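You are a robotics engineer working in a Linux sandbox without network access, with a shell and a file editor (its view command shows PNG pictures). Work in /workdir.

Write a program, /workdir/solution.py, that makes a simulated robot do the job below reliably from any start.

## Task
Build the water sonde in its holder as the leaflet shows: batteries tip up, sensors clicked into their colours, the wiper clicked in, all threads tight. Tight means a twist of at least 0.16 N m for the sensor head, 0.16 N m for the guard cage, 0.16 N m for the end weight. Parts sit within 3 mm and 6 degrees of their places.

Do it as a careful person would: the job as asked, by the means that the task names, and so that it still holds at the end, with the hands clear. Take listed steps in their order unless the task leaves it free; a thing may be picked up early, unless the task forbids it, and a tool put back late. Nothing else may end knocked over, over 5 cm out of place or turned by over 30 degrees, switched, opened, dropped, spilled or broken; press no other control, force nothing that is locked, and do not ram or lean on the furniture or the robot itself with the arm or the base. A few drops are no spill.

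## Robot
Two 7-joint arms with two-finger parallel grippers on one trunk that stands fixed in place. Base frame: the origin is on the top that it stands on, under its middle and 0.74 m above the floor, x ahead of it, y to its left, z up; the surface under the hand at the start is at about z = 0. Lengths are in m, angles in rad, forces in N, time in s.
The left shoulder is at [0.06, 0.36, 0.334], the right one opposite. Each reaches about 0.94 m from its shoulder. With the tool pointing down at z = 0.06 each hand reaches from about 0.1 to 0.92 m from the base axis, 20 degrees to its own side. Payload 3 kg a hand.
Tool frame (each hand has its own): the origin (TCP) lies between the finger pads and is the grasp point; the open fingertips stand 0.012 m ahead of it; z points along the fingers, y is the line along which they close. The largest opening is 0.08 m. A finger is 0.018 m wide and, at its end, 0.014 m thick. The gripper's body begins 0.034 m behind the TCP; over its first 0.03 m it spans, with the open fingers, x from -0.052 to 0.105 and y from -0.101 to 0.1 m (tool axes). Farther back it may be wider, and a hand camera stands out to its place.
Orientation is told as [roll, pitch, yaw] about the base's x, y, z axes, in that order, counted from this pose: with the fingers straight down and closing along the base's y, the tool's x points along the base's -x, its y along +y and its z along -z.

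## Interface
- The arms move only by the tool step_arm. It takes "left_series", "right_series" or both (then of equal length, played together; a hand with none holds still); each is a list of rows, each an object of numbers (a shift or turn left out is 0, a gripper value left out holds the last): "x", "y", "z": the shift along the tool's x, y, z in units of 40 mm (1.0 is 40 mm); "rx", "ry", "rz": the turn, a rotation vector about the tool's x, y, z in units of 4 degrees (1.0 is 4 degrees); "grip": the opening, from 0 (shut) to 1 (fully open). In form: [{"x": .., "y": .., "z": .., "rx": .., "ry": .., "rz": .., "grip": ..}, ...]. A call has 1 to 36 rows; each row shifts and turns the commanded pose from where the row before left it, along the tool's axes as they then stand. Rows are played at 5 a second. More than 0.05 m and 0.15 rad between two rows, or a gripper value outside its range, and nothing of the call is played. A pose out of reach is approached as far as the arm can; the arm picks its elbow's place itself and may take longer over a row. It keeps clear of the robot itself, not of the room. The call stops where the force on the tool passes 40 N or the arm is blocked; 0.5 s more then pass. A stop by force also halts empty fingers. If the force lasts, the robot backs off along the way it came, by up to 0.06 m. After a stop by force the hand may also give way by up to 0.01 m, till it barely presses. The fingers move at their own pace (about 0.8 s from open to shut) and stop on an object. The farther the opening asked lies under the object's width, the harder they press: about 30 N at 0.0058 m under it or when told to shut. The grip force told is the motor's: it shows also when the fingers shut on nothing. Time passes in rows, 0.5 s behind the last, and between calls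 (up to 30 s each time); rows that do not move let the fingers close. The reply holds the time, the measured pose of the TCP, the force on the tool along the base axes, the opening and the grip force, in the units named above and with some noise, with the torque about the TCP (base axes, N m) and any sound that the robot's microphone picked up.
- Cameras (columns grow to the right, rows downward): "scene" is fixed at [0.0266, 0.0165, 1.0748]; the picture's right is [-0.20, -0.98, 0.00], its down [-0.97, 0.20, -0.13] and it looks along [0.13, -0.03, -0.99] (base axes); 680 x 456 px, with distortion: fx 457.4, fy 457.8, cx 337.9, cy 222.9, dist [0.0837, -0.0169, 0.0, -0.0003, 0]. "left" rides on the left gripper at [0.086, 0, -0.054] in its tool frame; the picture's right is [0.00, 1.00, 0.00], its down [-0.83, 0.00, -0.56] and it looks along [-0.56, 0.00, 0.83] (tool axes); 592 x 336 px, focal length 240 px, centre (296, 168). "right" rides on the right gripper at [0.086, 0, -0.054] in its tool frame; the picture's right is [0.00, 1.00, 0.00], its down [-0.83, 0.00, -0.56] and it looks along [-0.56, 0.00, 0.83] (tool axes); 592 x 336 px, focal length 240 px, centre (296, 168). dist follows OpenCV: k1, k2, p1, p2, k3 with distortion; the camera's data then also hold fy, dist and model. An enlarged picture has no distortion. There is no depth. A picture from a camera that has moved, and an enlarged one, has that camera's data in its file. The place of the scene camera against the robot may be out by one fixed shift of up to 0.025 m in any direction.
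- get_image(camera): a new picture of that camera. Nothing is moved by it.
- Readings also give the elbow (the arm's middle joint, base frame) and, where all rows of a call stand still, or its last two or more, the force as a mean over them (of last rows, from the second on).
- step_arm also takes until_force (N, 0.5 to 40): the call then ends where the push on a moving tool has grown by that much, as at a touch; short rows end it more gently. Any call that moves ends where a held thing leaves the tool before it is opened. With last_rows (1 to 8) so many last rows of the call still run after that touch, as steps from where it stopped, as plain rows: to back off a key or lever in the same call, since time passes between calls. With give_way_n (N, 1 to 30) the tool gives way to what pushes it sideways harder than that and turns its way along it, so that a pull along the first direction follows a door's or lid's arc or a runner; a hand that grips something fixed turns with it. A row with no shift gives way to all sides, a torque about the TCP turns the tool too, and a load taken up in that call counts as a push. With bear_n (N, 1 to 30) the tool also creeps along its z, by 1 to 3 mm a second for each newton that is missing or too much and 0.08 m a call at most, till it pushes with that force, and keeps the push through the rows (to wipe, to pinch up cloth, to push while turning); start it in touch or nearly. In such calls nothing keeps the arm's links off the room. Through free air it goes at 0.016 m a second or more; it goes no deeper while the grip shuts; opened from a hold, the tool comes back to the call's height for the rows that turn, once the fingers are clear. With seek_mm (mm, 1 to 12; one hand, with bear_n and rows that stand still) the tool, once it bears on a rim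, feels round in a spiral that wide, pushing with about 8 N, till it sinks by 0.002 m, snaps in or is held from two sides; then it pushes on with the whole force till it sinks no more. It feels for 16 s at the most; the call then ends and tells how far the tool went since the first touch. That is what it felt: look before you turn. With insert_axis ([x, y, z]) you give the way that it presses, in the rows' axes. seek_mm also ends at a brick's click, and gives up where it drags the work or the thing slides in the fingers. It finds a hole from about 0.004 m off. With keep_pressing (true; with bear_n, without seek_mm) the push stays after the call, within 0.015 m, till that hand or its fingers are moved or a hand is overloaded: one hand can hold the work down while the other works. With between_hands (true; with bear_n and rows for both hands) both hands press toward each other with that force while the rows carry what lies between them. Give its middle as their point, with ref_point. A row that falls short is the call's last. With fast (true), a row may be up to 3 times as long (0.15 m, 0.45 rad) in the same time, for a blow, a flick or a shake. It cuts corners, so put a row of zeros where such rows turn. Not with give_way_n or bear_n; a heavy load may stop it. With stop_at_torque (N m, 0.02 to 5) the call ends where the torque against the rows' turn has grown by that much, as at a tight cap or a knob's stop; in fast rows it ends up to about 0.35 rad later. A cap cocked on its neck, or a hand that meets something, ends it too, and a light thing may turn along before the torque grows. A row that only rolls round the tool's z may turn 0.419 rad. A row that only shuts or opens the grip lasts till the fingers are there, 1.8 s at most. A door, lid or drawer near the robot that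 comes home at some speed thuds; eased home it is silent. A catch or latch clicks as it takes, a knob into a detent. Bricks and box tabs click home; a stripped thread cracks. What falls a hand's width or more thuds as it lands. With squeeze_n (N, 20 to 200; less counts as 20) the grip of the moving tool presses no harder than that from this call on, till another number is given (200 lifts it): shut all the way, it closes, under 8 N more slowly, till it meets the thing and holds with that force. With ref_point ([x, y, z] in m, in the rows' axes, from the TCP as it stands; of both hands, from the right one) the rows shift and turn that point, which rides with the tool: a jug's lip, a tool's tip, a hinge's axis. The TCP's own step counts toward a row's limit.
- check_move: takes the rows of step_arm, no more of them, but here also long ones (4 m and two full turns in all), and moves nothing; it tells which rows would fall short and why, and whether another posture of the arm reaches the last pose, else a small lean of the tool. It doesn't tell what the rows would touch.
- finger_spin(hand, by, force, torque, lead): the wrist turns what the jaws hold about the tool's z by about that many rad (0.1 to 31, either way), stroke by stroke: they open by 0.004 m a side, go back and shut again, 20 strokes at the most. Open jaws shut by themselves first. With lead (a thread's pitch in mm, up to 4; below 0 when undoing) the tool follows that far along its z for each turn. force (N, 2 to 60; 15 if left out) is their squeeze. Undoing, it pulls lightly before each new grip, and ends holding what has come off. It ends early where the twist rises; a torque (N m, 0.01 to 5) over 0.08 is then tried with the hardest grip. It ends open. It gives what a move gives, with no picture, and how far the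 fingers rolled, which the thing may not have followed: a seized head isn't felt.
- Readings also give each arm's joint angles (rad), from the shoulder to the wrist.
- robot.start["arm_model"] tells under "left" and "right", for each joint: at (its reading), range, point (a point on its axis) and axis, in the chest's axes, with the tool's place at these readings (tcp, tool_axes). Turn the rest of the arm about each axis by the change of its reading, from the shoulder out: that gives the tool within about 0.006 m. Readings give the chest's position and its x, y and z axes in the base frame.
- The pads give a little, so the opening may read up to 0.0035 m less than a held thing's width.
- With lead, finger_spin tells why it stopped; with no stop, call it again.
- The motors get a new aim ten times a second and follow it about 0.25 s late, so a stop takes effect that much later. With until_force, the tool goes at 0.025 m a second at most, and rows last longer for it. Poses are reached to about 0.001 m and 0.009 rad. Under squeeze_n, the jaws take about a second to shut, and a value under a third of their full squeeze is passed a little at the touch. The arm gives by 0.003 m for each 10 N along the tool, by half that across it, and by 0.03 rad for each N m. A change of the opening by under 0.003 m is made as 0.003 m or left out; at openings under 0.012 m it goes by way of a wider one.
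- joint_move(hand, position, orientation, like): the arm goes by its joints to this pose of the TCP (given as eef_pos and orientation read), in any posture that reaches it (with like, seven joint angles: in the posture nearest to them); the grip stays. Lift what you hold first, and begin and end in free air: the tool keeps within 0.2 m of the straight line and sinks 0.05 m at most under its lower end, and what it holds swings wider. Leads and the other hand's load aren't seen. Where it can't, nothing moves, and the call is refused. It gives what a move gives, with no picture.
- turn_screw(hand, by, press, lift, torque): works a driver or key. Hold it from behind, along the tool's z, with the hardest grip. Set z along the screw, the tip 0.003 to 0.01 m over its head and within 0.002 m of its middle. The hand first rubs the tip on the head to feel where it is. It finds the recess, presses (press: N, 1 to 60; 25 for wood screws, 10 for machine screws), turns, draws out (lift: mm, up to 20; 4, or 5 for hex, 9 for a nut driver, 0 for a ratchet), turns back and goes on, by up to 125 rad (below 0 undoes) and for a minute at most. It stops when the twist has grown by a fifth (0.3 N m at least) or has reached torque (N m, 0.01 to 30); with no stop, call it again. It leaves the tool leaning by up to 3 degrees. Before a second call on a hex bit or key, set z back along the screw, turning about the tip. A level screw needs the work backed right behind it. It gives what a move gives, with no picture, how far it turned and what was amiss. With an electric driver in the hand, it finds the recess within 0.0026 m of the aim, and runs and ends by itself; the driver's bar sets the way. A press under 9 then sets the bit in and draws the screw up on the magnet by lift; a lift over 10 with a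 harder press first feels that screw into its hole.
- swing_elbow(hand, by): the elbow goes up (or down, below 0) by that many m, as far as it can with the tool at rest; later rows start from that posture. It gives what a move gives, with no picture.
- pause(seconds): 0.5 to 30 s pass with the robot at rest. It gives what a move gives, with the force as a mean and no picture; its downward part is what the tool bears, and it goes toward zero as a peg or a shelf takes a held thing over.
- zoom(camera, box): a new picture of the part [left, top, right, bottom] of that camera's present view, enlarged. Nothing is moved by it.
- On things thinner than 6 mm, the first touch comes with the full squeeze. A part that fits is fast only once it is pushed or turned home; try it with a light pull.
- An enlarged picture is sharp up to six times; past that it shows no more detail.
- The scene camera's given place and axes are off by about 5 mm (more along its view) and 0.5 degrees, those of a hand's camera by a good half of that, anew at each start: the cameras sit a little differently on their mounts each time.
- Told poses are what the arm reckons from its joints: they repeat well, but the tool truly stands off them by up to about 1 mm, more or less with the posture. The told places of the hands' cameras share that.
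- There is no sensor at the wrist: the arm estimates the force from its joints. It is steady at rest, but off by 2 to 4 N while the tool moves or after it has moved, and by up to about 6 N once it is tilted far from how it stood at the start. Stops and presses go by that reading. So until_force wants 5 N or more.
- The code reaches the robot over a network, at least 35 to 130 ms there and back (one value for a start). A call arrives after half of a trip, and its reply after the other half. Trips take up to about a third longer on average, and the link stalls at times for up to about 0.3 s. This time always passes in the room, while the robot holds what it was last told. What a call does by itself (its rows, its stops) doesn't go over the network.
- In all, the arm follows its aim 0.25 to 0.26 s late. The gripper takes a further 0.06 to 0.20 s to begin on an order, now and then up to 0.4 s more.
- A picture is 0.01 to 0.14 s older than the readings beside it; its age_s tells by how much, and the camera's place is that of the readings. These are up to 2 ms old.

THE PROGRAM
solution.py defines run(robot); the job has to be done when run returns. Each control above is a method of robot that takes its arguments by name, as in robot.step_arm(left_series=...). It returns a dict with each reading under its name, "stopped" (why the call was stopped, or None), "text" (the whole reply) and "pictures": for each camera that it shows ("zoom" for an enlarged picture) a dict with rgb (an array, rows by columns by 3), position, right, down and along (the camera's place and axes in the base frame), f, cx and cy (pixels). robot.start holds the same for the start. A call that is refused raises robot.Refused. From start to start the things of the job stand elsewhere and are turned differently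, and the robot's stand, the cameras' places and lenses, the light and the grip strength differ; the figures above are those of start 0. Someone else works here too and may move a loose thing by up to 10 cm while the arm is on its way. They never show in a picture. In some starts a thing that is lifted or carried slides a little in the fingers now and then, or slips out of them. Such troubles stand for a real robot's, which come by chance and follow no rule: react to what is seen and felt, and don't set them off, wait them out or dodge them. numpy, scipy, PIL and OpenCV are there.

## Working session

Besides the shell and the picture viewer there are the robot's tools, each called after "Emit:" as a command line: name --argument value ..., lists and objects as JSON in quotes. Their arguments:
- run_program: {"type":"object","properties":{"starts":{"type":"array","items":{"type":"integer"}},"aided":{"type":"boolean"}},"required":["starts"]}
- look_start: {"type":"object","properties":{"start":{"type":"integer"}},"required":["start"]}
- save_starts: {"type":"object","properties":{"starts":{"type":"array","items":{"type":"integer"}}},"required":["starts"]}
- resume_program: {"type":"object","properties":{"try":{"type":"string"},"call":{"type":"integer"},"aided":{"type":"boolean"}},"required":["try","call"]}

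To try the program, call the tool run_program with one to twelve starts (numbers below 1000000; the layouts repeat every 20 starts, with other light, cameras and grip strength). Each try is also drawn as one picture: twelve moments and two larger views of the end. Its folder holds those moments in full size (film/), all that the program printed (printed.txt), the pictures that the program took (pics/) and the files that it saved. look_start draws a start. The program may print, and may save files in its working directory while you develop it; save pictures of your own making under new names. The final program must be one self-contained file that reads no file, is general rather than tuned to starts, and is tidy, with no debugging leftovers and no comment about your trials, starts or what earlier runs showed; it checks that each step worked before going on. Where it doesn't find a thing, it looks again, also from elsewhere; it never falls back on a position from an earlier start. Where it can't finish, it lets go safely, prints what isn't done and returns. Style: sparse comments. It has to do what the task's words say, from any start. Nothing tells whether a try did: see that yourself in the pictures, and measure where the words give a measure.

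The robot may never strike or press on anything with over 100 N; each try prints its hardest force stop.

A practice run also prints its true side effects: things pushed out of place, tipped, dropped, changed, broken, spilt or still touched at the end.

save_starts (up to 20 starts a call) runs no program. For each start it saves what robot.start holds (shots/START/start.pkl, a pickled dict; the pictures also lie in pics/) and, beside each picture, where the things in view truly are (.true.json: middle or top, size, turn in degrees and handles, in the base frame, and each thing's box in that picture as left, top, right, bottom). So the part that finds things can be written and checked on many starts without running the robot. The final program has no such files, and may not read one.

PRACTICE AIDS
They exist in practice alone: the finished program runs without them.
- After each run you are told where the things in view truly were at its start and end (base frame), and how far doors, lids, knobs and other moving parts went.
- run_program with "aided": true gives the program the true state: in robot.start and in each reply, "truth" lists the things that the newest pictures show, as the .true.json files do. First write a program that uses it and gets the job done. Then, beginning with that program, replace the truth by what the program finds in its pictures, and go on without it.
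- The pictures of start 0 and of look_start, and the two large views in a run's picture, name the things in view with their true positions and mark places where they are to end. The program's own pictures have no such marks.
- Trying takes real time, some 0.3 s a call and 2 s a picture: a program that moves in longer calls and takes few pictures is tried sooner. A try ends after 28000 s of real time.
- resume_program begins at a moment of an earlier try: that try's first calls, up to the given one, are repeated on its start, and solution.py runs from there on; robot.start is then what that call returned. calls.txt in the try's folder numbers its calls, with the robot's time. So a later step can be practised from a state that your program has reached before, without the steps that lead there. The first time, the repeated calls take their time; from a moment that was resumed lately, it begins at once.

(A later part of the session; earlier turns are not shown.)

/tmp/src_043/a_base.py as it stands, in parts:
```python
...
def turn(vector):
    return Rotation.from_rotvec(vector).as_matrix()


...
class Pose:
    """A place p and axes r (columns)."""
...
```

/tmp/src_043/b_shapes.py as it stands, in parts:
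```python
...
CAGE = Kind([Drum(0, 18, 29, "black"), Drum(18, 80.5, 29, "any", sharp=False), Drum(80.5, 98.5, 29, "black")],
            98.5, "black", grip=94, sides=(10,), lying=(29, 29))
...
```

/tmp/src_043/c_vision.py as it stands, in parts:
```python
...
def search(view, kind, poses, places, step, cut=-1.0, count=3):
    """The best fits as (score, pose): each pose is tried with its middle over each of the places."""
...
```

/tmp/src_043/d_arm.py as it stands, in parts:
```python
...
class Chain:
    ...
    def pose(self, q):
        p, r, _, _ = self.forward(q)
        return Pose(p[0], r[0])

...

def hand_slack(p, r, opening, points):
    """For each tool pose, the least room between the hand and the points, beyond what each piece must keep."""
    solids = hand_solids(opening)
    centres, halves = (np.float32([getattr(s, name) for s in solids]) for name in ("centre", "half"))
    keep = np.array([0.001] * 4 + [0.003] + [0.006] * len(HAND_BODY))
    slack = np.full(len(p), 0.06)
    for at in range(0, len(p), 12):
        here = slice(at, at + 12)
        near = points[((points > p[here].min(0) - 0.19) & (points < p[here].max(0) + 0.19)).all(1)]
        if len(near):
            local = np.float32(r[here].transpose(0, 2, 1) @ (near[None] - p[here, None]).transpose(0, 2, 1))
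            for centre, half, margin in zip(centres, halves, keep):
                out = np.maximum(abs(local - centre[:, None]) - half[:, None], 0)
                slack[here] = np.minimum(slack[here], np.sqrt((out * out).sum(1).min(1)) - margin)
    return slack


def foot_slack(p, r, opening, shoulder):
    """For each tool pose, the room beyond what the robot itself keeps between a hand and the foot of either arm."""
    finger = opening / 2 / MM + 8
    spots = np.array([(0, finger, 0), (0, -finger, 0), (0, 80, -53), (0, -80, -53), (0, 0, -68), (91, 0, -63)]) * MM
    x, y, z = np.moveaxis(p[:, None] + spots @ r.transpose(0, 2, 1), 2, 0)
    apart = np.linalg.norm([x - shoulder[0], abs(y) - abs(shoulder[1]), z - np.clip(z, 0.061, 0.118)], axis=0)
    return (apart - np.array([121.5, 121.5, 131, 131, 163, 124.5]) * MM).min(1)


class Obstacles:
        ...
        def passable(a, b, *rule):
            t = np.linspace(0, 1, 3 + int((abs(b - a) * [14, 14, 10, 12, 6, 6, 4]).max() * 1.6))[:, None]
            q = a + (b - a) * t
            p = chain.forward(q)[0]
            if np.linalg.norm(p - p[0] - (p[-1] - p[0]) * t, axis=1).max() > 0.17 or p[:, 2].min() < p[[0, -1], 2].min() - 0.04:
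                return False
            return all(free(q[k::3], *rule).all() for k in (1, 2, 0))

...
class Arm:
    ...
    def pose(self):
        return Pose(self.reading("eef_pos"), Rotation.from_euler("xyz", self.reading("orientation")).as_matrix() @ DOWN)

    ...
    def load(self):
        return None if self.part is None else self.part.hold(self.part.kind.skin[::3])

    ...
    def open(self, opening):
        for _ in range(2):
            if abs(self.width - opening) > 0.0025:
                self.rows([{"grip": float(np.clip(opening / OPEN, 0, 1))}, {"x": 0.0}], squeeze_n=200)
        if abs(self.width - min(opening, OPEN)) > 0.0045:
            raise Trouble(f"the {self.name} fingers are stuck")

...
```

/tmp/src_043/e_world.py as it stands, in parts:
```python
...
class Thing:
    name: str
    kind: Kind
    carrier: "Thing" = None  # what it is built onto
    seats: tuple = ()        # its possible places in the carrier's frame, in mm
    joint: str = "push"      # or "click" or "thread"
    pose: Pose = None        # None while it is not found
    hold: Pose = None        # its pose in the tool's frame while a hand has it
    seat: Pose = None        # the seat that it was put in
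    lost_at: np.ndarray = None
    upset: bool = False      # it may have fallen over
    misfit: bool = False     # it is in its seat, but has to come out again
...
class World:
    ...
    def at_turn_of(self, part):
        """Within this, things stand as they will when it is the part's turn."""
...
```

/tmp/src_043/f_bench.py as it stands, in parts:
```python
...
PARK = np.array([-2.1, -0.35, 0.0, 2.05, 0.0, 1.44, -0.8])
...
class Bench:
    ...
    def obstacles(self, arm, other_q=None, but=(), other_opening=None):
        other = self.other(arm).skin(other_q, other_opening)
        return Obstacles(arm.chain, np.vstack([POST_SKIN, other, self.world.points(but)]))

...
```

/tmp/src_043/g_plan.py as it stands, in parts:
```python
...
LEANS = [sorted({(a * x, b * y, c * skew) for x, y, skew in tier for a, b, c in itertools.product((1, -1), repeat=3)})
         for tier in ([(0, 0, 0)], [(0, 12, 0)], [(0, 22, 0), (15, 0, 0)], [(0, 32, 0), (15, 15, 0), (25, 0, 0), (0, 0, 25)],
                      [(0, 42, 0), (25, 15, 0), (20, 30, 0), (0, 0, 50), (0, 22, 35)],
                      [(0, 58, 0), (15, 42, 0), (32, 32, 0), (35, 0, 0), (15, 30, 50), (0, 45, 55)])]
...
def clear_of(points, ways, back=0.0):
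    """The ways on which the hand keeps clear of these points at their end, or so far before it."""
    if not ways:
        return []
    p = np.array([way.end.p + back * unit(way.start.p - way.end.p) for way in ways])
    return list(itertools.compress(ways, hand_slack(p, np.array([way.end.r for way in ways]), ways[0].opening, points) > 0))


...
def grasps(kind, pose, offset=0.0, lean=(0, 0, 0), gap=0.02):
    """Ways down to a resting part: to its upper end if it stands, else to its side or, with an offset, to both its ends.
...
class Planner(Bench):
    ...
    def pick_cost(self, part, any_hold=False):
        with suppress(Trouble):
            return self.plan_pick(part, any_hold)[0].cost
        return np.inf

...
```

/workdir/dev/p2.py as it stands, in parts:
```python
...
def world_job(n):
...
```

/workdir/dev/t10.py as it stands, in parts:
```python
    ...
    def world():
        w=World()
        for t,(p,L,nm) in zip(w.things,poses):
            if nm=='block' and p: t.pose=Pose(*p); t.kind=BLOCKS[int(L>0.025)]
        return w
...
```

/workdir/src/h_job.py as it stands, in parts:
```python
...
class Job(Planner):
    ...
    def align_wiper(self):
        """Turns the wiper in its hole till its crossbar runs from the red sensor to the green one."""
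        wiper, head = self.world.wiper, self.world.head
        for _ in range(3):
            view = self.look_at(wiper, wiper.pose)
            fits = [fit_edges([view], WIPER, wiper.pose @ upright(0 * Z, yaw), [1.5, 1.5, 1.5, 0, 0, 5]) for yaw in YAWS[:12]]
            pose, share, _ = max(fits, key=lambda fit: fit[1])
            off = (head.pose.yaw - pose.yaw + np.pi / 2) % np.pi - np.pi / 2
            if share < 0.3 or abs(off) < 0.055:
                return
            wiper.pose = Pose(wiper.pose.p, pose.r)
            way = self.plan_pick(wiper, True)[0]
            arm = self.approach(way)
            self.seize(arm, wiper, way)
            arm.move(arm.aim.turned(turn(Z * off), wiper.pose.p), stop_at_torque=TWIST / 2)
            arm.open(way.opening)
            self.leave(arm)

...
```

```bash
cd /workdir && grep -n "plan_pick guard\|plan_pick sensor head\|plan_pick battery housing\|build \|TROUBLE\|put_down\|fit .* guard cage\|best guard" runs/045_start400/log.txt | sed 's/  */ /g' | cut -c1-190 | head -70
```

```text
18:[77 105s] best guard cage 0.44 [105.5 16.2 29. ] up 0 cpu 1.9
30:[77 105s] best guard cage 0.53 [173.6 41.6 0. ] up 1 cpu 4.4
31:[97 154s] best guard cage 0.64 [87.9 10.1 29. ] up 0 cpu 3.4
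32:[97 154s] plan_pick sensor head right end [127.3 120.9 40. ] yaw -77 cost 0.90 q [ 0.4 0.3 1. 2.4 -0.5 0.6 -3.2](0.0, (0, 0, 0), 0.02) cpu 0.3
33:[97 154s] plan_pick sensor head right end [131.3 120.9 40. ] yaw -77 cost 0.70 q [ 0.4 0.3 1. 2.4 -0.5 0.6 -3.2](0.0, (0, 0, 0), 0.02) cpu 0.3
34:[97 154s] plan_pick sensor head right end [127.3 124.9 40. ] yaw -77 cost 0.77 q [ 0.4 0.3 1. 2.4 -0.5 0.6 -3.2](0.0, (0, 0, 0), 0.02) cpu 0.3
35:[97 154s] plan_pick sensor head right end [123.3 120.9 40. ] yaw -137 cost 0.42 q [ 0.8 0.3 0.6 2.3 -0.1 0.8 -2.5](0.0, (0, -12, 0), 0.02) cpu 0.8
36:[97 154s] plan_pick sensor head right end [127.3 116.9 40. ] yaw -77 cost 1.02 q [ 0.4 0.3 1. 2.4 -0.5 0.6 -3.2](0.0, (0, 0, 0), 0.02) cpu 0.3
37:[97 154s] plan_pick guard cage right end [174.3 29.4 34.6] yaw -169 cost 1.34 q [ 1.4 0.2 -0.1 2.4 -0.2 1. -1.8](0.0, (-25, 0, 0), 0.02) cpu 1.5
38:[97 154s] plan_pick guard cage right end [178.3 29.4 34.6] yaw -169 cost 1.39 q [ 1.4 0.2 -0.1 2.4 -0.2 1. -1.9](0.0, (-25, 0, 0), 0.02) cpu 1.5
39:[97 154s] plan_pick guard cage right end [174.3 33.4 34.6] yaw -169 cost 1.24 q [ 0.8 0.2 0.6 2.4 -0.3 1. -1.7](0.0, (-25, 0, 0), 0.02) cpu 1.7
40:[97 154s] plan_pick guard cage right end [170.3 29.4 34.6] yaw -169 cost 1.42 q [ 1.4 0.2 -0.1 2.4 -0.2 1. -1.8](0.0, (-25, 0, 0), 0.02) cpu 1.5
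41:[97 154s] plan_pick guard cage right end [174.3 25.4 34.6] yaw -169 cost 1.58 q [ 1.4 0.1 -0.1 2.4 -0.2 1. -1.8](0.0, (-25, 0, 0), 0.02) cpu 1.4
49:[97 154s] build battery housing
50:[97 154s] plan_pick battery housing right end [114.2 220.8 57.7] yaw 139 cost 0.72 q [ 1.2 0.3 0.3 2.2 0.6 0.5 -1.5](0.0, (0, -22, 0), 0.02) cpu 0.5
53:[100 176s] plan_pick battery housing right end [112.6 219. 57.7] yaw 148 cost 1.17 q [ 1.2 0.3 0.2 2.2 0.6 0.5 -1.6](0.0, (0, -22, 0), 0.02) cpu 6.7
63:[125 220s] build drying capsule
74:[151 258s] build battery
86:[175 299s] build battery
98:[201 340s] build battery
108:[224 378s] build battery
119:[247 416s] build sensor head
120:[247 416s] plan_pick sensor head right end [127.3 120.9 40. ] yaw 103 cost 0.90 q [ 0.4 0.3 1. 2.4 -0.5 0.6 -0. ](0.0, (0, 0, 0), 0.02) cpu 0.2
141:[310 538s] build red sensor
154:[342 596s] build yellow sensor
167:[366 640s] build green sensor
179:[394 682s] build white sensor
191:[420 726s] build wiper
196:[429 744s] put_down 
231:[500 854s] build guard cage
232:[500 854s] plan_pick guard cage right end [174.3 29.4 34.6] yaw -169 cost 1.27 q [ 1.4 0.2 -0.1 2.4 -0.2 1. -1.8](0.0, (-25, 0, 0), 0.02) cpu 1.2
233:[505 861s] best guard cage 1.00 [85.8 12.2 29. ] up 0
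234:[505 861s] fit 80 guard cage 0.82 moved [-1.7 -0.8 0. ] err [0.6 0.6 0. ] tilt 90.0/90 yaw 97/8
235:[505 861s] !! TROUBLE in plan_pick : no hand can get at the guard cage
238:[513 880s] best guard cage 0.67 [87.6 10.9 29. ] up 0 cpu 0.3
239:[513 880s] plan_pick guard cage right end [174.6 27.3 34.6] yaw -171 cost 1.69 q [ 1.4 0.2 -0.1 2.4 -0.2 1. -1.8](0.0, (-25, 0, 0), 0.02) cpu 1.1
240:[521 900s] best guard cage 1.00 [183.6 25.1 29. ] up 0
241:[521 900s] fit 82 guard cage 0.82 moved [-1.5 0.1 0. ] err [0.8 0.7 0. ] tilt 90.0/90 yaw -82/8
242:[521 900s] !! TROUBLE in plan_pick : no hand can get at the guard cage
248:[562 956s] best guard cage 0.59 [86.7 13.7 29. ] up 0 cpu 2.6
250:[562 956s] best guard cage 0.59 [86.7 13.7 29. ] up 0 cpu 5.4
251:[562 956s] plan_pick guard cage right end [173.7 30.1 34.6] yaw -171 cost 1.45 q [ 1.4 0.2 -0.1 2.4 -0.2 1. -1.8](0.0, (-25, 0, 0), 0.02) cpu 1.1
252:[566 976s] best guard cage 1.00 [183.6 25.2 29. ] up 0
253:[566 976s] fit 99 guard cage 0.81 moved [-0.5 -2.7 0. ] err [0.8 0.7 0. ] tilt 90.0/90 yaw -82/8
254:[566 976s] !! TROUBLE in plan_pick : no hand can get at the guard cage
257:[574 996s] best guard cage 0.62 [87.8 12.6 29. ] up 0 cpu 0.2
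258:[574 996s] plan_pick guard cage right end [174.8 29. 34.6] yaw -171 cost 1.59 q [ 1.4 0.2 -0.1 2.4 -0.2 1. -1.8](0.0, (-25, 0, 0), 0.02) cpu 1.1
259:[582 1015s] best guard cage 1.00 [183.6 25. 29. ] up 0
260:[582 1015s] fit 101 guard cage 0.80 moved [-1.7 -1.6 0. ] err [0.7 0.7 0. ] tilt 90.0/90 yaw -83/8
261:[582 1015s] !! TROUBLE in plan_pick : no hand can get at the guard cage
267:[659 1112s] best guard cage 0.55 [86.3 13.5 29. ] up 0 cpu 4.3
269:[659 1112s] best guard cage 0.60 [86.6 10.2 29. ] up 0 cpu 9.2
270:[659 1112s] plan_pick guard cage right end [173. 29.6 34.6] yaw -169 cost 1.33 q [ 1.4 0.2 -0.1 2.4 -0.2 1. -1.8](0.0, (-25, 0, 0), 0.02) cpu 1.2
271:[663 1146s] best guard cage 1.00 [183.7 25. 29. ] up 0
272:[663 1146s] fit 134 guard cage 0.81 moved [-0.1 -1. 0. ] err [0.8 0.6 0. ] tilt 90.0/90 yaw -82/8
273:[663 1146s] !! TROUBLE in plan_pick : no hand can get at the guard cage
276:[671 1166s] best guard cage 0.70 [89.4 10.9 29. ] up 0 cpu 0.3
277:[671 1166s] plan_pick guard cage right end [176.4 27.3 34.6] yaw -171 cost 1.71 q [ 1.4 0.2 -0.1 2.4 -0.2 1. -1.8](0.0, (-25, 0, 0), 0.02) cpu 1.3
278:[679 1186s] best guard cage 1.00 [85.9 12.3 29. ] up 0
279:[679 1186s] fit 136 guard cage 0.81 moved [-3.3 0.1 0. ] err [0.8 0.7 0. ] tilt 90.0/90 yaw 98/8
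280:[679 1186s] !! TROUBLE in plan_pick : no hand can get at the guard cage
286:[756 1281s] best guard cage 0.56 [86.3 12.1 29. ] up 0 cpu 4.3
288:[756 1281s] best guard cage 0.56 [86.3 12.1 29. ] up 0 cpu 9.3
289:[756 1281s] plan_pick guard cage right end [173.3 28.5 34.6] yaw -171 cost 1.56 q [ 1.4 0.2 -0.1 2.4 -0.2 1. -1.8](0.0, (-25, 0, 0), 0.02) cpu 1.1
290:[760 1314s] best guard cage 1.00 [85.8 12.3 29. ] up 0
291:[760 1314s] fit 169 guard cage 0.81 moved [-0.4 -1.1 0. ] err [0.6 0.7 0. ] tilt 90.0/90 yaw 97/8
292:[760 1314s] !! TROUBLE in plan_pick : no hand can get at the guard cage
295:[768 1335s] best guard cage 0.67 [185.1 24.7 29. ] up 0 cpu 0.2
296:[768 1335s] !! TROUBLE in plan_pick : no hand can get at the guard cage
302:[840 1420s] best guard cage 0.63 [183.3 28. 29. ] up 0 cpu 4.0
```

```bash
cd /workdir && cat > /tmp/q2.py <<'EOF'
import re,glob,sys
for f in sorted(glob.glob(f'/workdir/runs/{sys.argv[1]}_*/log.txt')):
    L=open(f).read().splitlines(); on=False; P={}; e=None; extra=[]
    for l in L:
        if 'YAW ERROR' in l: e=l.split()[-1]
        if 'align_wiper' in l: on=True
        if 'touch_top wiper' in l: on=False
        if on and (m:=re.search(r'fit (\d+) wiper (\S+) .*yaw (\S+)/(\S+)',l)): P.setdefault(m[1],[]).append((float(m[2]),float(m[3]),float(m[4])))
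        elif on and 'step_arm' in l: extra.append(re.sub(r'\s+',' ',l)[-70:])
    w=lambda a:(a+90)%180-90
    print(f.split('/')[-2],'inj',e,*['| %.2f err %d true %d, other %.2f'%(max(v)[0],w(max(v)[1]-max(v)[2]),max(v)[2],max([s for s,a,b in v if abs(w(a-b))>6])) for v in P.values()],extra)
EOF
python3 /tmp/q2.py 045
```

```text
045_start400 inj 6 | 0.53 err 0 true 13, other 0.40 ['0 g 24.9 row 13 (right hand): TOUCH was asked; the commanded pose now ', '.3 0.6 223.6] F [-1.9 -3.9 27.3] Mz -0.15 q7 -2.128 w 0.0 g 25.2 snap ']
045_start401 inj 12 | 0.58 err 1 true -162, other 0.37 | 0.66 err 0 true -149, other 0.39 ['.0 g 34.6 row 14 (left hand): TOUCH was asked; the commanded pose now ', '6 -102.9 223.6] F [-3.8 3.4 24.8] Mz -0.23 q7 1.525 w 0.0 g 34.4 snap ']
045_start402 inj 12 | 0.58 err 1 true 70, other 0.35 | 0.66 err -1 true 76, other 0.43 ['0 g 25.8 row 15 (right hand): TOUCH was asked; the commanded pose now ', '0.2 51. 223.3] F [-0.5 -2.6 25. ] Mz 0.18 q7 -0.522 w 0.0 g 26.5 snap ']
045_start403 inj 0 | 0.54 err -2 true 140, other 0.46 ['.0 g 24.3 row 13 (left hand): TOUCH was asked; the commanded pose now ', '30.7 -2.1 223.3] F [-2.1 3.6 27.5] Mz 0.12 q7 0.148 w 0.0 g 25.4 snap ']
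045_start404 inj 12 | 0.59 err -1 true -146, other 0.40 | 0.52 err 2 true -133, other 0.39 ['.0 g 20.6 row 16 (left hand): TOUCH was asked; the commanded pose now ', ' -151.3 223.7] F [-2.2 3.3 23.1] Mz -0.05 q7 -1.316 w 0.0 g 20.4 snap ']
045_start405 inj -7 | 0.62 err 0 true -130, other 0.40 | 0.61 err -1 true -135, other 0.47 ['.0 g 27.5 row 13 (left hand): TOUCH was asked; the commanded pose now ', '27.7 row 12 (left hand): TOUCH was asked; the commanded pose now snap ']
045_start406 inj -14 | 0.59 err 1 true 91, other 0.47 | 0.71 err -1 true 76, other 0.51 ['0 g 28.1 row 14 (right hand): TOUCH was asked; the commanded pose now ', '31.2 1. 223.5] F [-2.7 -2.2 26.4] Mz 0.22 q7 -0.679 w 0.0 g 27.9 snap ']
045_start407 inj 0 | 0.56 err 2 true -45, other 0.44 ['.0 g 25.8 row 14 (left hand): TOUCH was asked; the commanded pose now ', '382. 49.4 223.9] F [-5.3 4. 26.6] Mz -0.1 q7 -0.019 w 0.0 g 24.5 snap ']
045_start408 inj 0 | 0.67 err 0 true 60, other 0.48 ['.0 g 25.9 row 15 (left hand): TOUCH was asked; the commanded pose now ', '1.3 -1.9 223.6] F [-3.7 4.8 27.8] Mz -0.1 q7 -1.314 w 0.0 g 25.7 snap ']
045_start410 inj 0 | 0.59 err -2 true -133, other 0.47 ['.0 g 26.0 row 15 (left hand): TOUCH was asked; the commanded pose now ', ' -101.3 223.4] F [-2.8 3.2 23.2] Mz -0.01 q7 -1.377 w 0.0 g 26.6 snap ']
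045_start415 inj -14 | 0.53 err 0 true -178, other 0.44 | 0.50 err 1 true -166, other 0.35 ['.0 g 24.5 row 11 (left hand): TOUCH was asked; the commanded pose now ', '2 -102.6 223.9] F [-2.4 1.9 25.2] Mz 0.04 q7 -1.866 w 0.0 g 24.2 snap ']
045_start419 inj -7 | 0.68 err -1 true 24, other 0.45 | 0.70 err 1 true 16, other 0.46 ['0 g 30.5 row 16 (right hand): TOUCH was asked; the commanded pose now ', '.1 51.5 222.9] F [ 0.2 -2.1 24.8] Mz -0.05 q7 -2.22 w 0.0 g 30.2 snap ']
```

```bash
cd /workdir && sed -i 's/abs(off) < 0.055:/abs(off) < 0.045:/' src/h_job.py && cat dev/p2.py dev/fake.py dev/load.py | head -120; ls runs/045_start400 | grep state | tail -3; dev/lg.sh 045_start400 "build wiper" 22 170
```

```text
# planner test on saved worlds
exec(open('dev/load.py').read()); sys.path.insert(0,'dev')
from fake import Fake
def world_job(n):
    things,model,_=pickle.load(open(f'worlds/{n}.pkl','rb'))
    F=Fake(n,globals()); J=Job(F)
    TT=J.world.things if len(things[0])==3 else J.world.things[:9]+J.world.batteries+[J.world.wiper]+J.world.sensors
    for t,(p,l,*_) in zip(TT,things):
        t.pose=None if p is None else Pose(*p)
        if t.name=='block' and l<.025: t.kind=BLOCKS[0]
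    for a in J.arms: F.set(a.name,PARK)
    J.link.call('pause',seconds=0)
    return F,J
def at(J,F,way):
    arm=J.approach(way); arm.aim=arm.pose; arm.go(way.end); return arm
def play(n):
    s=''
    F,J=world_job(n); out=[]; t0=time.time()
    C=J.crowded(); out.append(str({p.name:round(float(c),1) for p,c in C.items()}))
    def order():
        for step in J.world.steps:
            while left:=[p for p in step if p.seat is None]:
                yield next((p for p in left if len(left)==1 or J.pick_cost(p)<DETOUR),left[0])
    for part in order():
        try:
            C.pop(part,None)
            for p,later in list(C.items()):
                if J.pick_cost(p,True)+1<later:
                    del C[p]; way,style=J.plan_pick(p,True); arm=at(J,F,way); arm.open(held_width(p.kind,way.hold)); arm.part,p.hold=p,way.hold; J.leave(arm)
                    w=J.plan_detour(arm,p); at(J,F,w); arm.disown(); arm.open(w.opening); J.leave(arm); out.append(f"MOVE {p.name}{style[1]}{np.round(p.middle[:2],2)}")
            way,style=J.plan_pick(part); arm=at(J,F,way); arm.open(held_width(part.kind,way.hold)); arm.part,part.hold=part,way.hold; J.leave(arm)
            s=f"{part.name[:3]}:{arm.name[0]}{way.cost:.1f}"+(str(style[1]) if any(style[1]) else '')+('g' if style[2]<.02 else '')
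            e=J.plan_entry(arm,part,part.hold)
            if e is None and not takings(part.kind,part.hold):
                w=J.plan_detour(arm,part); at(J,F,w); arm.disown(); arm.open(w.opening); J.leave(arm); s+=f"REST{np.round(part.middle[:2],2)}"
                way,style=J.plan_pick(part); arm=at(J,F,way); arm.open(held_width(part.kind,way.hold)); arm.part,part.hold=part,way.hold; J.leave(arm)
                s+=f"{arm.name[0]}{way.cost:.1f}"+(str(style[1]) if any(style[1]) else ''); e=J.plan_entry(arm,part,part.hold)
            if e is None:
                q,w=J.plan_handover(arm,part); J.travel(arm,q); tk=at(J,F,w); arm.disown(); tk.part,part.hold=part,w.hold; tk.open(held_width(part.kind,w.hold))
                arm.aim=arm.pose; arm.go(arm.aim.moved(-.06*arm.aim.axis)); J.park(arm); arm=tk; s+=f">z{w.end.p[2]:.2f},{w.cost:.1f}"; e=J.plan_entry(arm,part,part.hold)
            at(J,F,e); arm.disown().seat=e.seat; part.pose=part.carrier.pose@e.seat; arm.open(e.opening); J.leave(arm); s+=f"/{e.cost:.1f}"
            if part.joint=='thread':
                w,sw=J.plan_strokes(part,1); arm=at(J,F,w); arm.roll(sw); J.leave(arm); s+=f" {arm.name[0]}{sw:.1f}"
            at(J,F,(w:=J.plan_touch(part))); J.leave(w.arm)
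            if part is J.world.head: J.world.shift(part,part.pose@upright(0*Z,n*1.0))
            out.append(s)
        except Trouble as e:
            out.append(f'!!{s} {part.name}: {e}'); break
    print(n,*out,f'sim {F.t:.0f}s cpu {time.time()-t0:.0f}',flush=True)
if __name__=='__main__':
    for n in sys.argv[1:]: play(int(n))
# kinematic stand-in for the robot: no physics, grey pictures
import pickle,numpy as np
class Fake:
    class Refused(Exception): pass
    def __init__(s,n,G):
        s.G=G; s.start=pickle.load(open(f'/workdir/shots/{n}/start.pkl','rb')); s.rd={k:v for k,v in s.start.items() if k!='pictures'}
        s.ch={h:G['Chain'](s.start['arm_model'][h],np.array(s.start['chest position'])) for h in ('left','right')}; s.t=0; s.n=0
        for h in s.ch: s.set(h,np.array(s.rd[h+'_joint angles']))
    def set(s,h,q):
        G=s.G; P=s.ch[h].pose(q); s.rd[h+'_joint angles']=list(q); s.rd[h+'_eef_pos']=list(P.p); s.rd[h+'_orientation']=list(G['Rotation'].from_matrix(P.r@G['DOWN']).as_euler('xyz'))
    def rep(s): s.n+=1; return dict(s.rd,stopped=None,text='',heard=None)
    def pause(s,seconds): s.t+=seconds; return s.rep()
    def joint_move(s,hand,position,orientation,like):
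        s.t+=.9+abs(np.array(like)-s.rd[hand+'_joint angles']).max()/.7; s.set(hand,np.array(like)); return s.rep()
    def step_arm(s,**a):
        G=s.G
        for h in s.ch:
            for r in a.get(h+'_series',[]):
                q=np.array(s.rd[h+'_joint angles']); P=s.ch[h].pose(q); s.t+=.2
                P=P@G['Pose'](np.array([r.get(k,0) for k in 'xyz'])*.04,G['turn'](np.radians(4)*np.array([r.get('r'+k,0) for k in 'xyz'])))
                s.set(h,s.ch[h].solve([P],q)[0][0])
                if 'grip' in r: s.rd[h+'_width']=r['grip']*.08
        s.t+=.5; return s.rep()
    def zoom(s,camera,box):
        G=s.G; P=s.ch[camera].pose(np.array(s.rd[camera+'_joint angles']))@G['Pose']([.086,0,-.054],np.array([[0,1,0],[-.83,0,-.56],[-.56,0,.83]]).T); k=592/(box[2]-box[0])
        return {'pictures':{'zoom':dict(rgb=np.full((336,592,3),(90,140,100),'u1'),position=P.p,right=P.r[:,0],down=P.r[:,1],along=P.r[:,2],f=240*k,cx=(296-box[0])*k,cy=(168-box[1])*k)}}
import pickle,time,glob,sys
for f in sorted(glob.glob('/workdir/src/[a-z]_*.py')): exec(compile(open(f).read(),f,'exec'))
np.set_printoptions(precision=1,suppress=True,linewidth=160)
def sheet(ims,cols=3,sc=1,name='m'):
    H=max(i.shape[0] for i in ims);W=max(i.shape[1] for i in ims)
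    o=np.zeros((-(-len(ims)//cols)*H,cols*W,3),'u1')
    for k,i in enumerate(ims): o[k//cols*H:k//cols*H+i.shape[0],k%cols*W:k%cols*W+i.shape[1]]=i
    cv2.imwrite(f'/workdir/v/{name}.png',cv2.resize(o,None,fx=sc,fy=sc,interpolation=cv2.INTER_AREA))
def draw(im,view,kind,pose,col=(0,0,255),r=12):
    pts,_=outline(view,kind,pose)
    for p in view.project(pose(pts)): cv2.circle(im,tuple((p*16).astype(int).tolist()),r,col,-1,cv2.LINE_AA,4)
def classes(v):
    cols=np.array([(90,140,90),(0,0,0),(220,220,220),(255,60,0),(0,255,0),(0,0,255),(0,255,255),(0,140,255)])
    return ((v.odds[:-1].T/255.)@cols).reshape(*v.rgb.shape).astype('u1')
state_0420_build_wiper.pkl
state_0461_insert_wiper.pkl
state_0500_build_guard_cage.pkl
[420 726s] build wiper 
[420 726s] plan_pick wiper left end [ 212.7 -359.7 16.1] yaw 48 cost 4.09 q [ 1.3 0.7 -0. 1.7 1.2 0.7 1.2](0.0, (0, 42, 0), 0.02) 
[425 733s] best wiper 1.00 [ 169.5 -406.7 4.8] up 0 
[425 733s] fit 72 wiper 0.63 moved [-0.4 0.7 0. ] err [ 0.8 1.3 -0.1] tilt 88.7/88 yaw 138/138 
[429 744s] plan_pick wiper left end [406.6 436.4 13.2] yaw 48 cost 1.07 q [-0.2 -0. -0. 2.9 0. 0.3 0.6](0.0, (0, 0, 0), 0.02) 
[429 744s] put_down 
[433 758s] l 33 uf6} p [422.2 454.1 16.4] F [-2. 1.2 1.2] Mz 0.17 q7 0.206 w 0.0086 g 32.2 row 33 TOUCH  
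[435 761s] plan_pick wiper left end [406.1 436.2 13.4] yaw 48 cost 1.06 q [-0.2 -0. -0. 2.9 0. 0.3 0.6](0.0, (0, 0, 0), 0.02) 
[440 766s] best wiper 1.00 [380.2 407.8 4.8] up 0 
[440 766s] fit 73 wiper 0.47 moved [ 0.6 1.5 -0.3] err [ 1.4 0.9 -0.1] tilt 88.7/88 yaw 138/138 
[444 775s] hand_over left wiper 
[444 775s] plan_handover left wiper right end [387. 201. 222.1] yaw 146 cost 0.51 q [ 1.1 0.1 -0. 2.3 -0.1 0.3 -1.4] giver [-0.2 0.1 0.2 2.5 0.8 1.4 -2.7] 
[453 793s] held 75 wiper 0.44 0.54 30 hold [42.1 0.2 6.1] d [ 2.1 0.2 -2.3] deg [11.1 1.1 -0.2] err [0.4 0.2 0.4] tilt 29.7/28 yaw -44/-43 
[461 810s] YAW ERROR 6 
[465 814s] held 76 wiper 0.29 0.31 1 hold [ 0. 0. 94.] d [ 0. 0. -1.] deg [-0. -0. -0.] err [-0. 0.2 1. ] tilt 0.1/1 yaw 15/10 
[465 814s] fit 76 sensor head 0.72 moved [ 0.5 -0.3 0. ] err [ 1. -0.5 0.4] tilt 0.0/0 yaw -165/-165 
[468 819s] held 77 wiper 0.28 0.28 0 hold [-0. 0. 93.] d [-0. 0. -2.] deg [-0. -0. -0.] err [-0.7 0.7 1. ] tilt 0.1/1 yaw 15/10 
[468 819s] fit 77 sensor head 0.82 moved [-0.3 -0.1 -0. ] err [ 0.7 -0.5 0.4] tilt 0.0/0 yaw -165/-165 
[473 824s] r 8 uf8} p [281.4 -0.5 222.6] F [-0.6 0.7 0.5] Mz -0.12 q7 -2.278 w 0.013 g 32.1 row 4 TOUCH  
[475 824s] held 78 wiper 0.32 0.32 0 hold [ 0. 0. 94.1] d [ 0. 0. -0.9] deg [-0. -0. -0.] err [0.1 1.1 0.4] tilt 0.1/1 yaw 15/11 
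[475 824s] fit 78 sensor head 0.77 moved [ 0.4 -0.1 0. ] err [ 1.1 -0.6 0.4] tilt 0.0/0 yaw -165/-165 
[480 829s] r 8 uf8} p [280.6 -1. 222.8] F [0.6 0.2 1.9] Mz -0.1 q7 -2.278 w 0.013 g 31.8 row 4 TOUCH  
```

View /workdir/runs/045_start400/film.png

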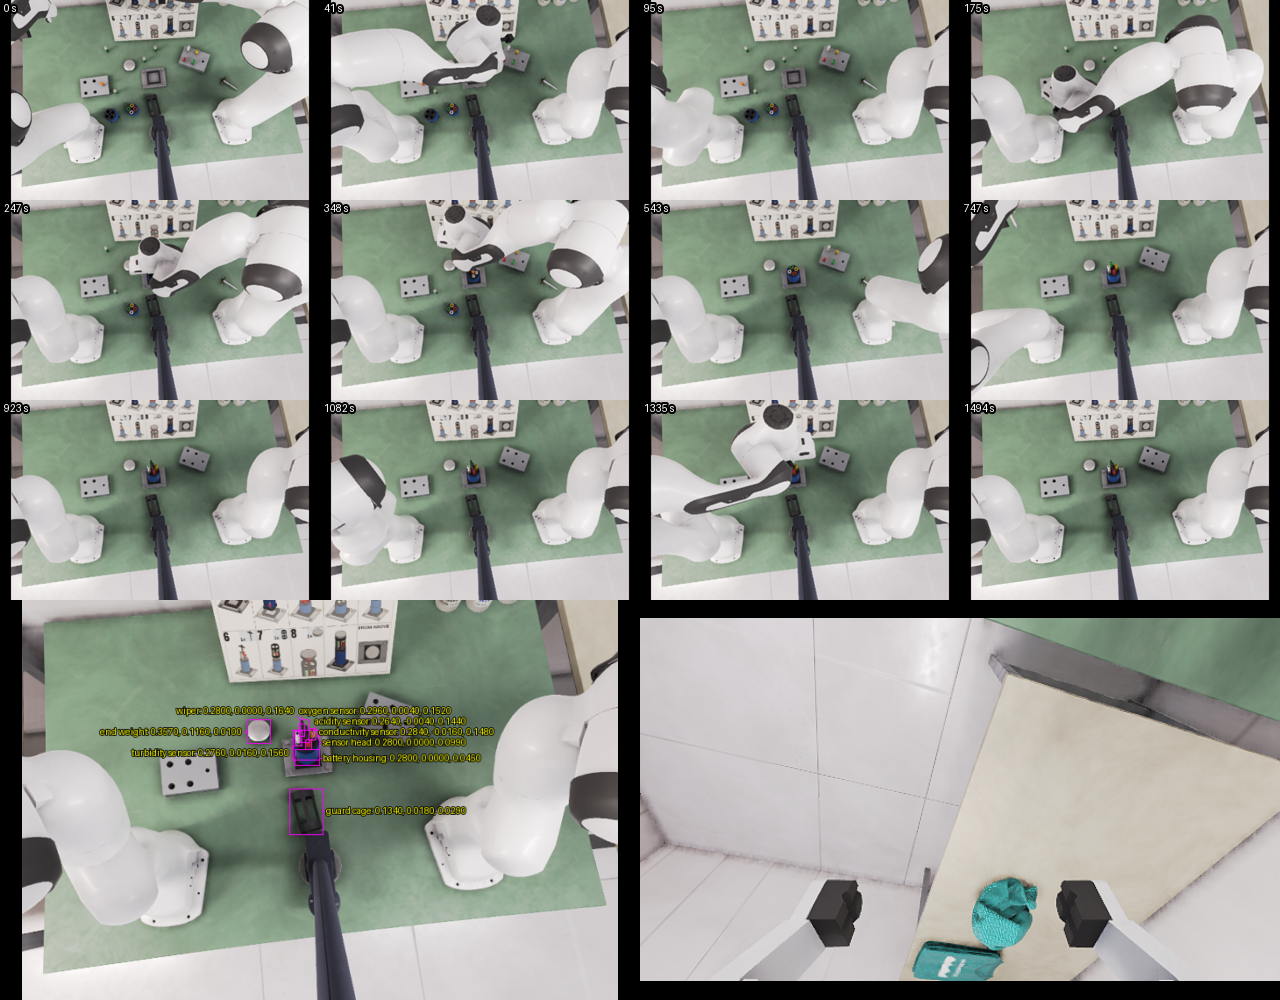

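```bash
cd /workdir && cp runs/045_start400/world.pkl /tmp/w400.pkl && cat > dev/p8.py <<'EOF'
__name__='x'
exec(open('/workdir/dev/p2.py').read())
F,J=world_job(0); W=J.world
things,_,_=pickle.load(open('/workdir/runs/045_start400/world.pkl','rb'))
for t,(p,l,*_) in zip(W.things,things):
    t.pose=Pose(*p)
cage=W.cage; p0=cage.pose
def place(x,y,yaw):
    r=turn(Z*np.radians(yaw+90))@turn(X*np.pi/2); return Pose(np.array([x,y,0.029])-r@CAGE.middle,r)
print('now',J.pick_cost(cage,True))
with W.at_turn_of(cage):
    for x,y,yaw in [(.1347,.0187,7.5),(.134,.018,8),(.134,.018,5),(.134,.018,11),(.136,.018,8),(.138,.018,8),(.134,.02,8)]:
        cage.pose=place(x,y,yaw); out=[]
        for arm in J.arms:
            ob=J.obstacles(arm,PARK,[cage])
            for lean in sum(LEANS,[]):
                for gap in (.02,.009):
                    g=grasps(CAGE,cage.pose,0,lean,gap)
                    if not g: continue
                    c=clear_of(ob.points,g); P=passable(arm,ob,g)
                    if c: out.append(f'{arm.name[0]}{lean}g{gap*1e3:.0f}:{len(c)}/'+(f'{P[0].cost:.1f}' if P else '-'))
        print(x,y,yaw,*out)
EOF
python3 dev/p8.py
```

```text
Traceback (most recent call last):
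  File "/workdir/dev/p8.py", line 2, in <module>
    exec(open('/workdir/dev/p2.py').read())
    ~~~~^^^^^^^^^^^^^^^^^^^^^^^^^^^^^^^^^^^
  File "<string>", line 2, in <module>
  File "<string>", line 2, in <module>
  File "/workdir/src/e_world.py", line 10, in <module>
    @dataclass(eq=False)
     ~~~~~~~~~^^^^^^^^^^
AttributeError: 'NoneType' object has no attribute '__dict__'. Did you mean: '__dir__'?
```

```bash
cd /workdir && grep -n ': "' src/*.py | head; sed -i 's/    carrier: "Thing" = None  # what it is built onto/    carrier: object = None   # the thing that it is built onto/' src/e_world.py && python3 dev/p8.py
```

```text
src/e_world.py:14:    carrier: "Thing" = None  # what it is built onto
src/h_job.py:444:    print("Not done: " + ", ".join(missing) + "." if missing else "The sonde is built.")
now 0.40155083913875733
0.1347 0.0187 7.5
0.134 0.018 8
0.134 0.018 5
0.134 0.018 11 l(-25, 0, 0)g20:2/- l(-25, 0, 0)g9:1/- l(-25, -15, 0)g20:2/- l(-25, -15, 0)g9:1/- r(-25, 0, 0)g20:2/0.9 r(-25, 0, 0)g9:1/1.4 r(-25, -15, 0)g20:2/- r(-25, -15, 0)g9:1/-
0.136 0.018 8
0.138 0.018 8
0.134 0.02 8 l(-25, 0, 0)g9:1/- r(-25, 0, 0)g9:1/1.6
```

```bash
cd /workdir && cat > dev/p9.py <<'EOF'
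# how often is a lying cage or a standing weight out of reach once the sonde stands, by margin and holds
__name__='x'
exec(open('/workdir/dev/p2.py').read())
src=open('/workdir/src/d_arm.py').read()
mode=sys.argv[1]
if 'm' in mode:
    s=src[src.index('def hand_slack'):src.index('def foot_slack')].replace('[0.006] * len','[0.001] * len'); exec(s)
if 's' in mode: CAGE.sides=(10,1,49)
if 'e' in mode: CAGE.sides=(10,1)
if 'l' in mode:
    LEANS.append(sorted({(a*x,b*y,0) for x,y in [(20,0),(30,0),(30,12),(20,8),(8,8),(8,28)] for a in (1,-1) for b in (1,-1)}))
F,J=world_job(0); W=J.world; cage=W.cage
def place(x,y,yaw):
    r=turn(Z*np.radians(yaw+90))@turn(X*np.pi/2); return Pose(np.array([x,y,0.029])-r@CAGE.middle,r)
out=[]
with W.at_turn_of(cage):
    for x,y,yaw in [(.1347,.0187,7.5),(.134,.018,5),(.138,.018,8),(.134,0,0),(.16,0,0),(.17,0,45),(.17,0,90),(.19,0,90),(.12,0,90),(.15,.03,30),(.455,-.1,68),(.45,0.1,88),(.44,0,88),(.42,0,0)]:
        cage.pose=place(x,y,yaw); out.append('%.1f'%J.pick_cost(cage,True))
print(mode,*out,W.leaflet.pose.p)
EOF
(for m in 0 m s; do python3 dev/p9.py $m; done > /tmp/a.txt &) ; for m in e l ml mel; do python3 dev/p9.py $m; done; sleep 5; cat /tmp/a.txt
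```

```text
e inf inf inf inf inf inf 1.0 1.0 1.3 inf inf 1.2 1.5 0.7 [ 0.5 -0.   0. ]
l 1.7 inf 1.6 inf inf inf 1.3 1.3 1.2 inf inf 1.3 1.5 0.7 [ 0.5 -0.   0. ]
ml 1.2 1.5 1.2 1.5 1.3 1.8 1.0 1.0 1.2 1.0 1.8 1.1 1.1 0.7 [ 0.5 -0.   0. ]
mel 1.1 1.1 1.0 1.5 1.3 1.7 0.8 0.8 1.1 1.0 1.8 0.9 1.1 0.7 [ 0.5 -0.   0. ]
0 inf inf inf inf inf inf 1.3 1.3 1.2 inf inf 1.3 1.5 0.7 [ 0.5 -0.   0. ]
m 1.2 1.5 1.2 1.5 inf inf 1.0 1.0 1.2 1.3 inf 1.1 1.2 0.7 [ 0.5 -0.   0. ]
s inf inf 1.6 inf inf 0.7 1.0 1.0 1.3 0.8 inf 1.2 1.5 0.7 [ 0.5 -0.   0. ]
```

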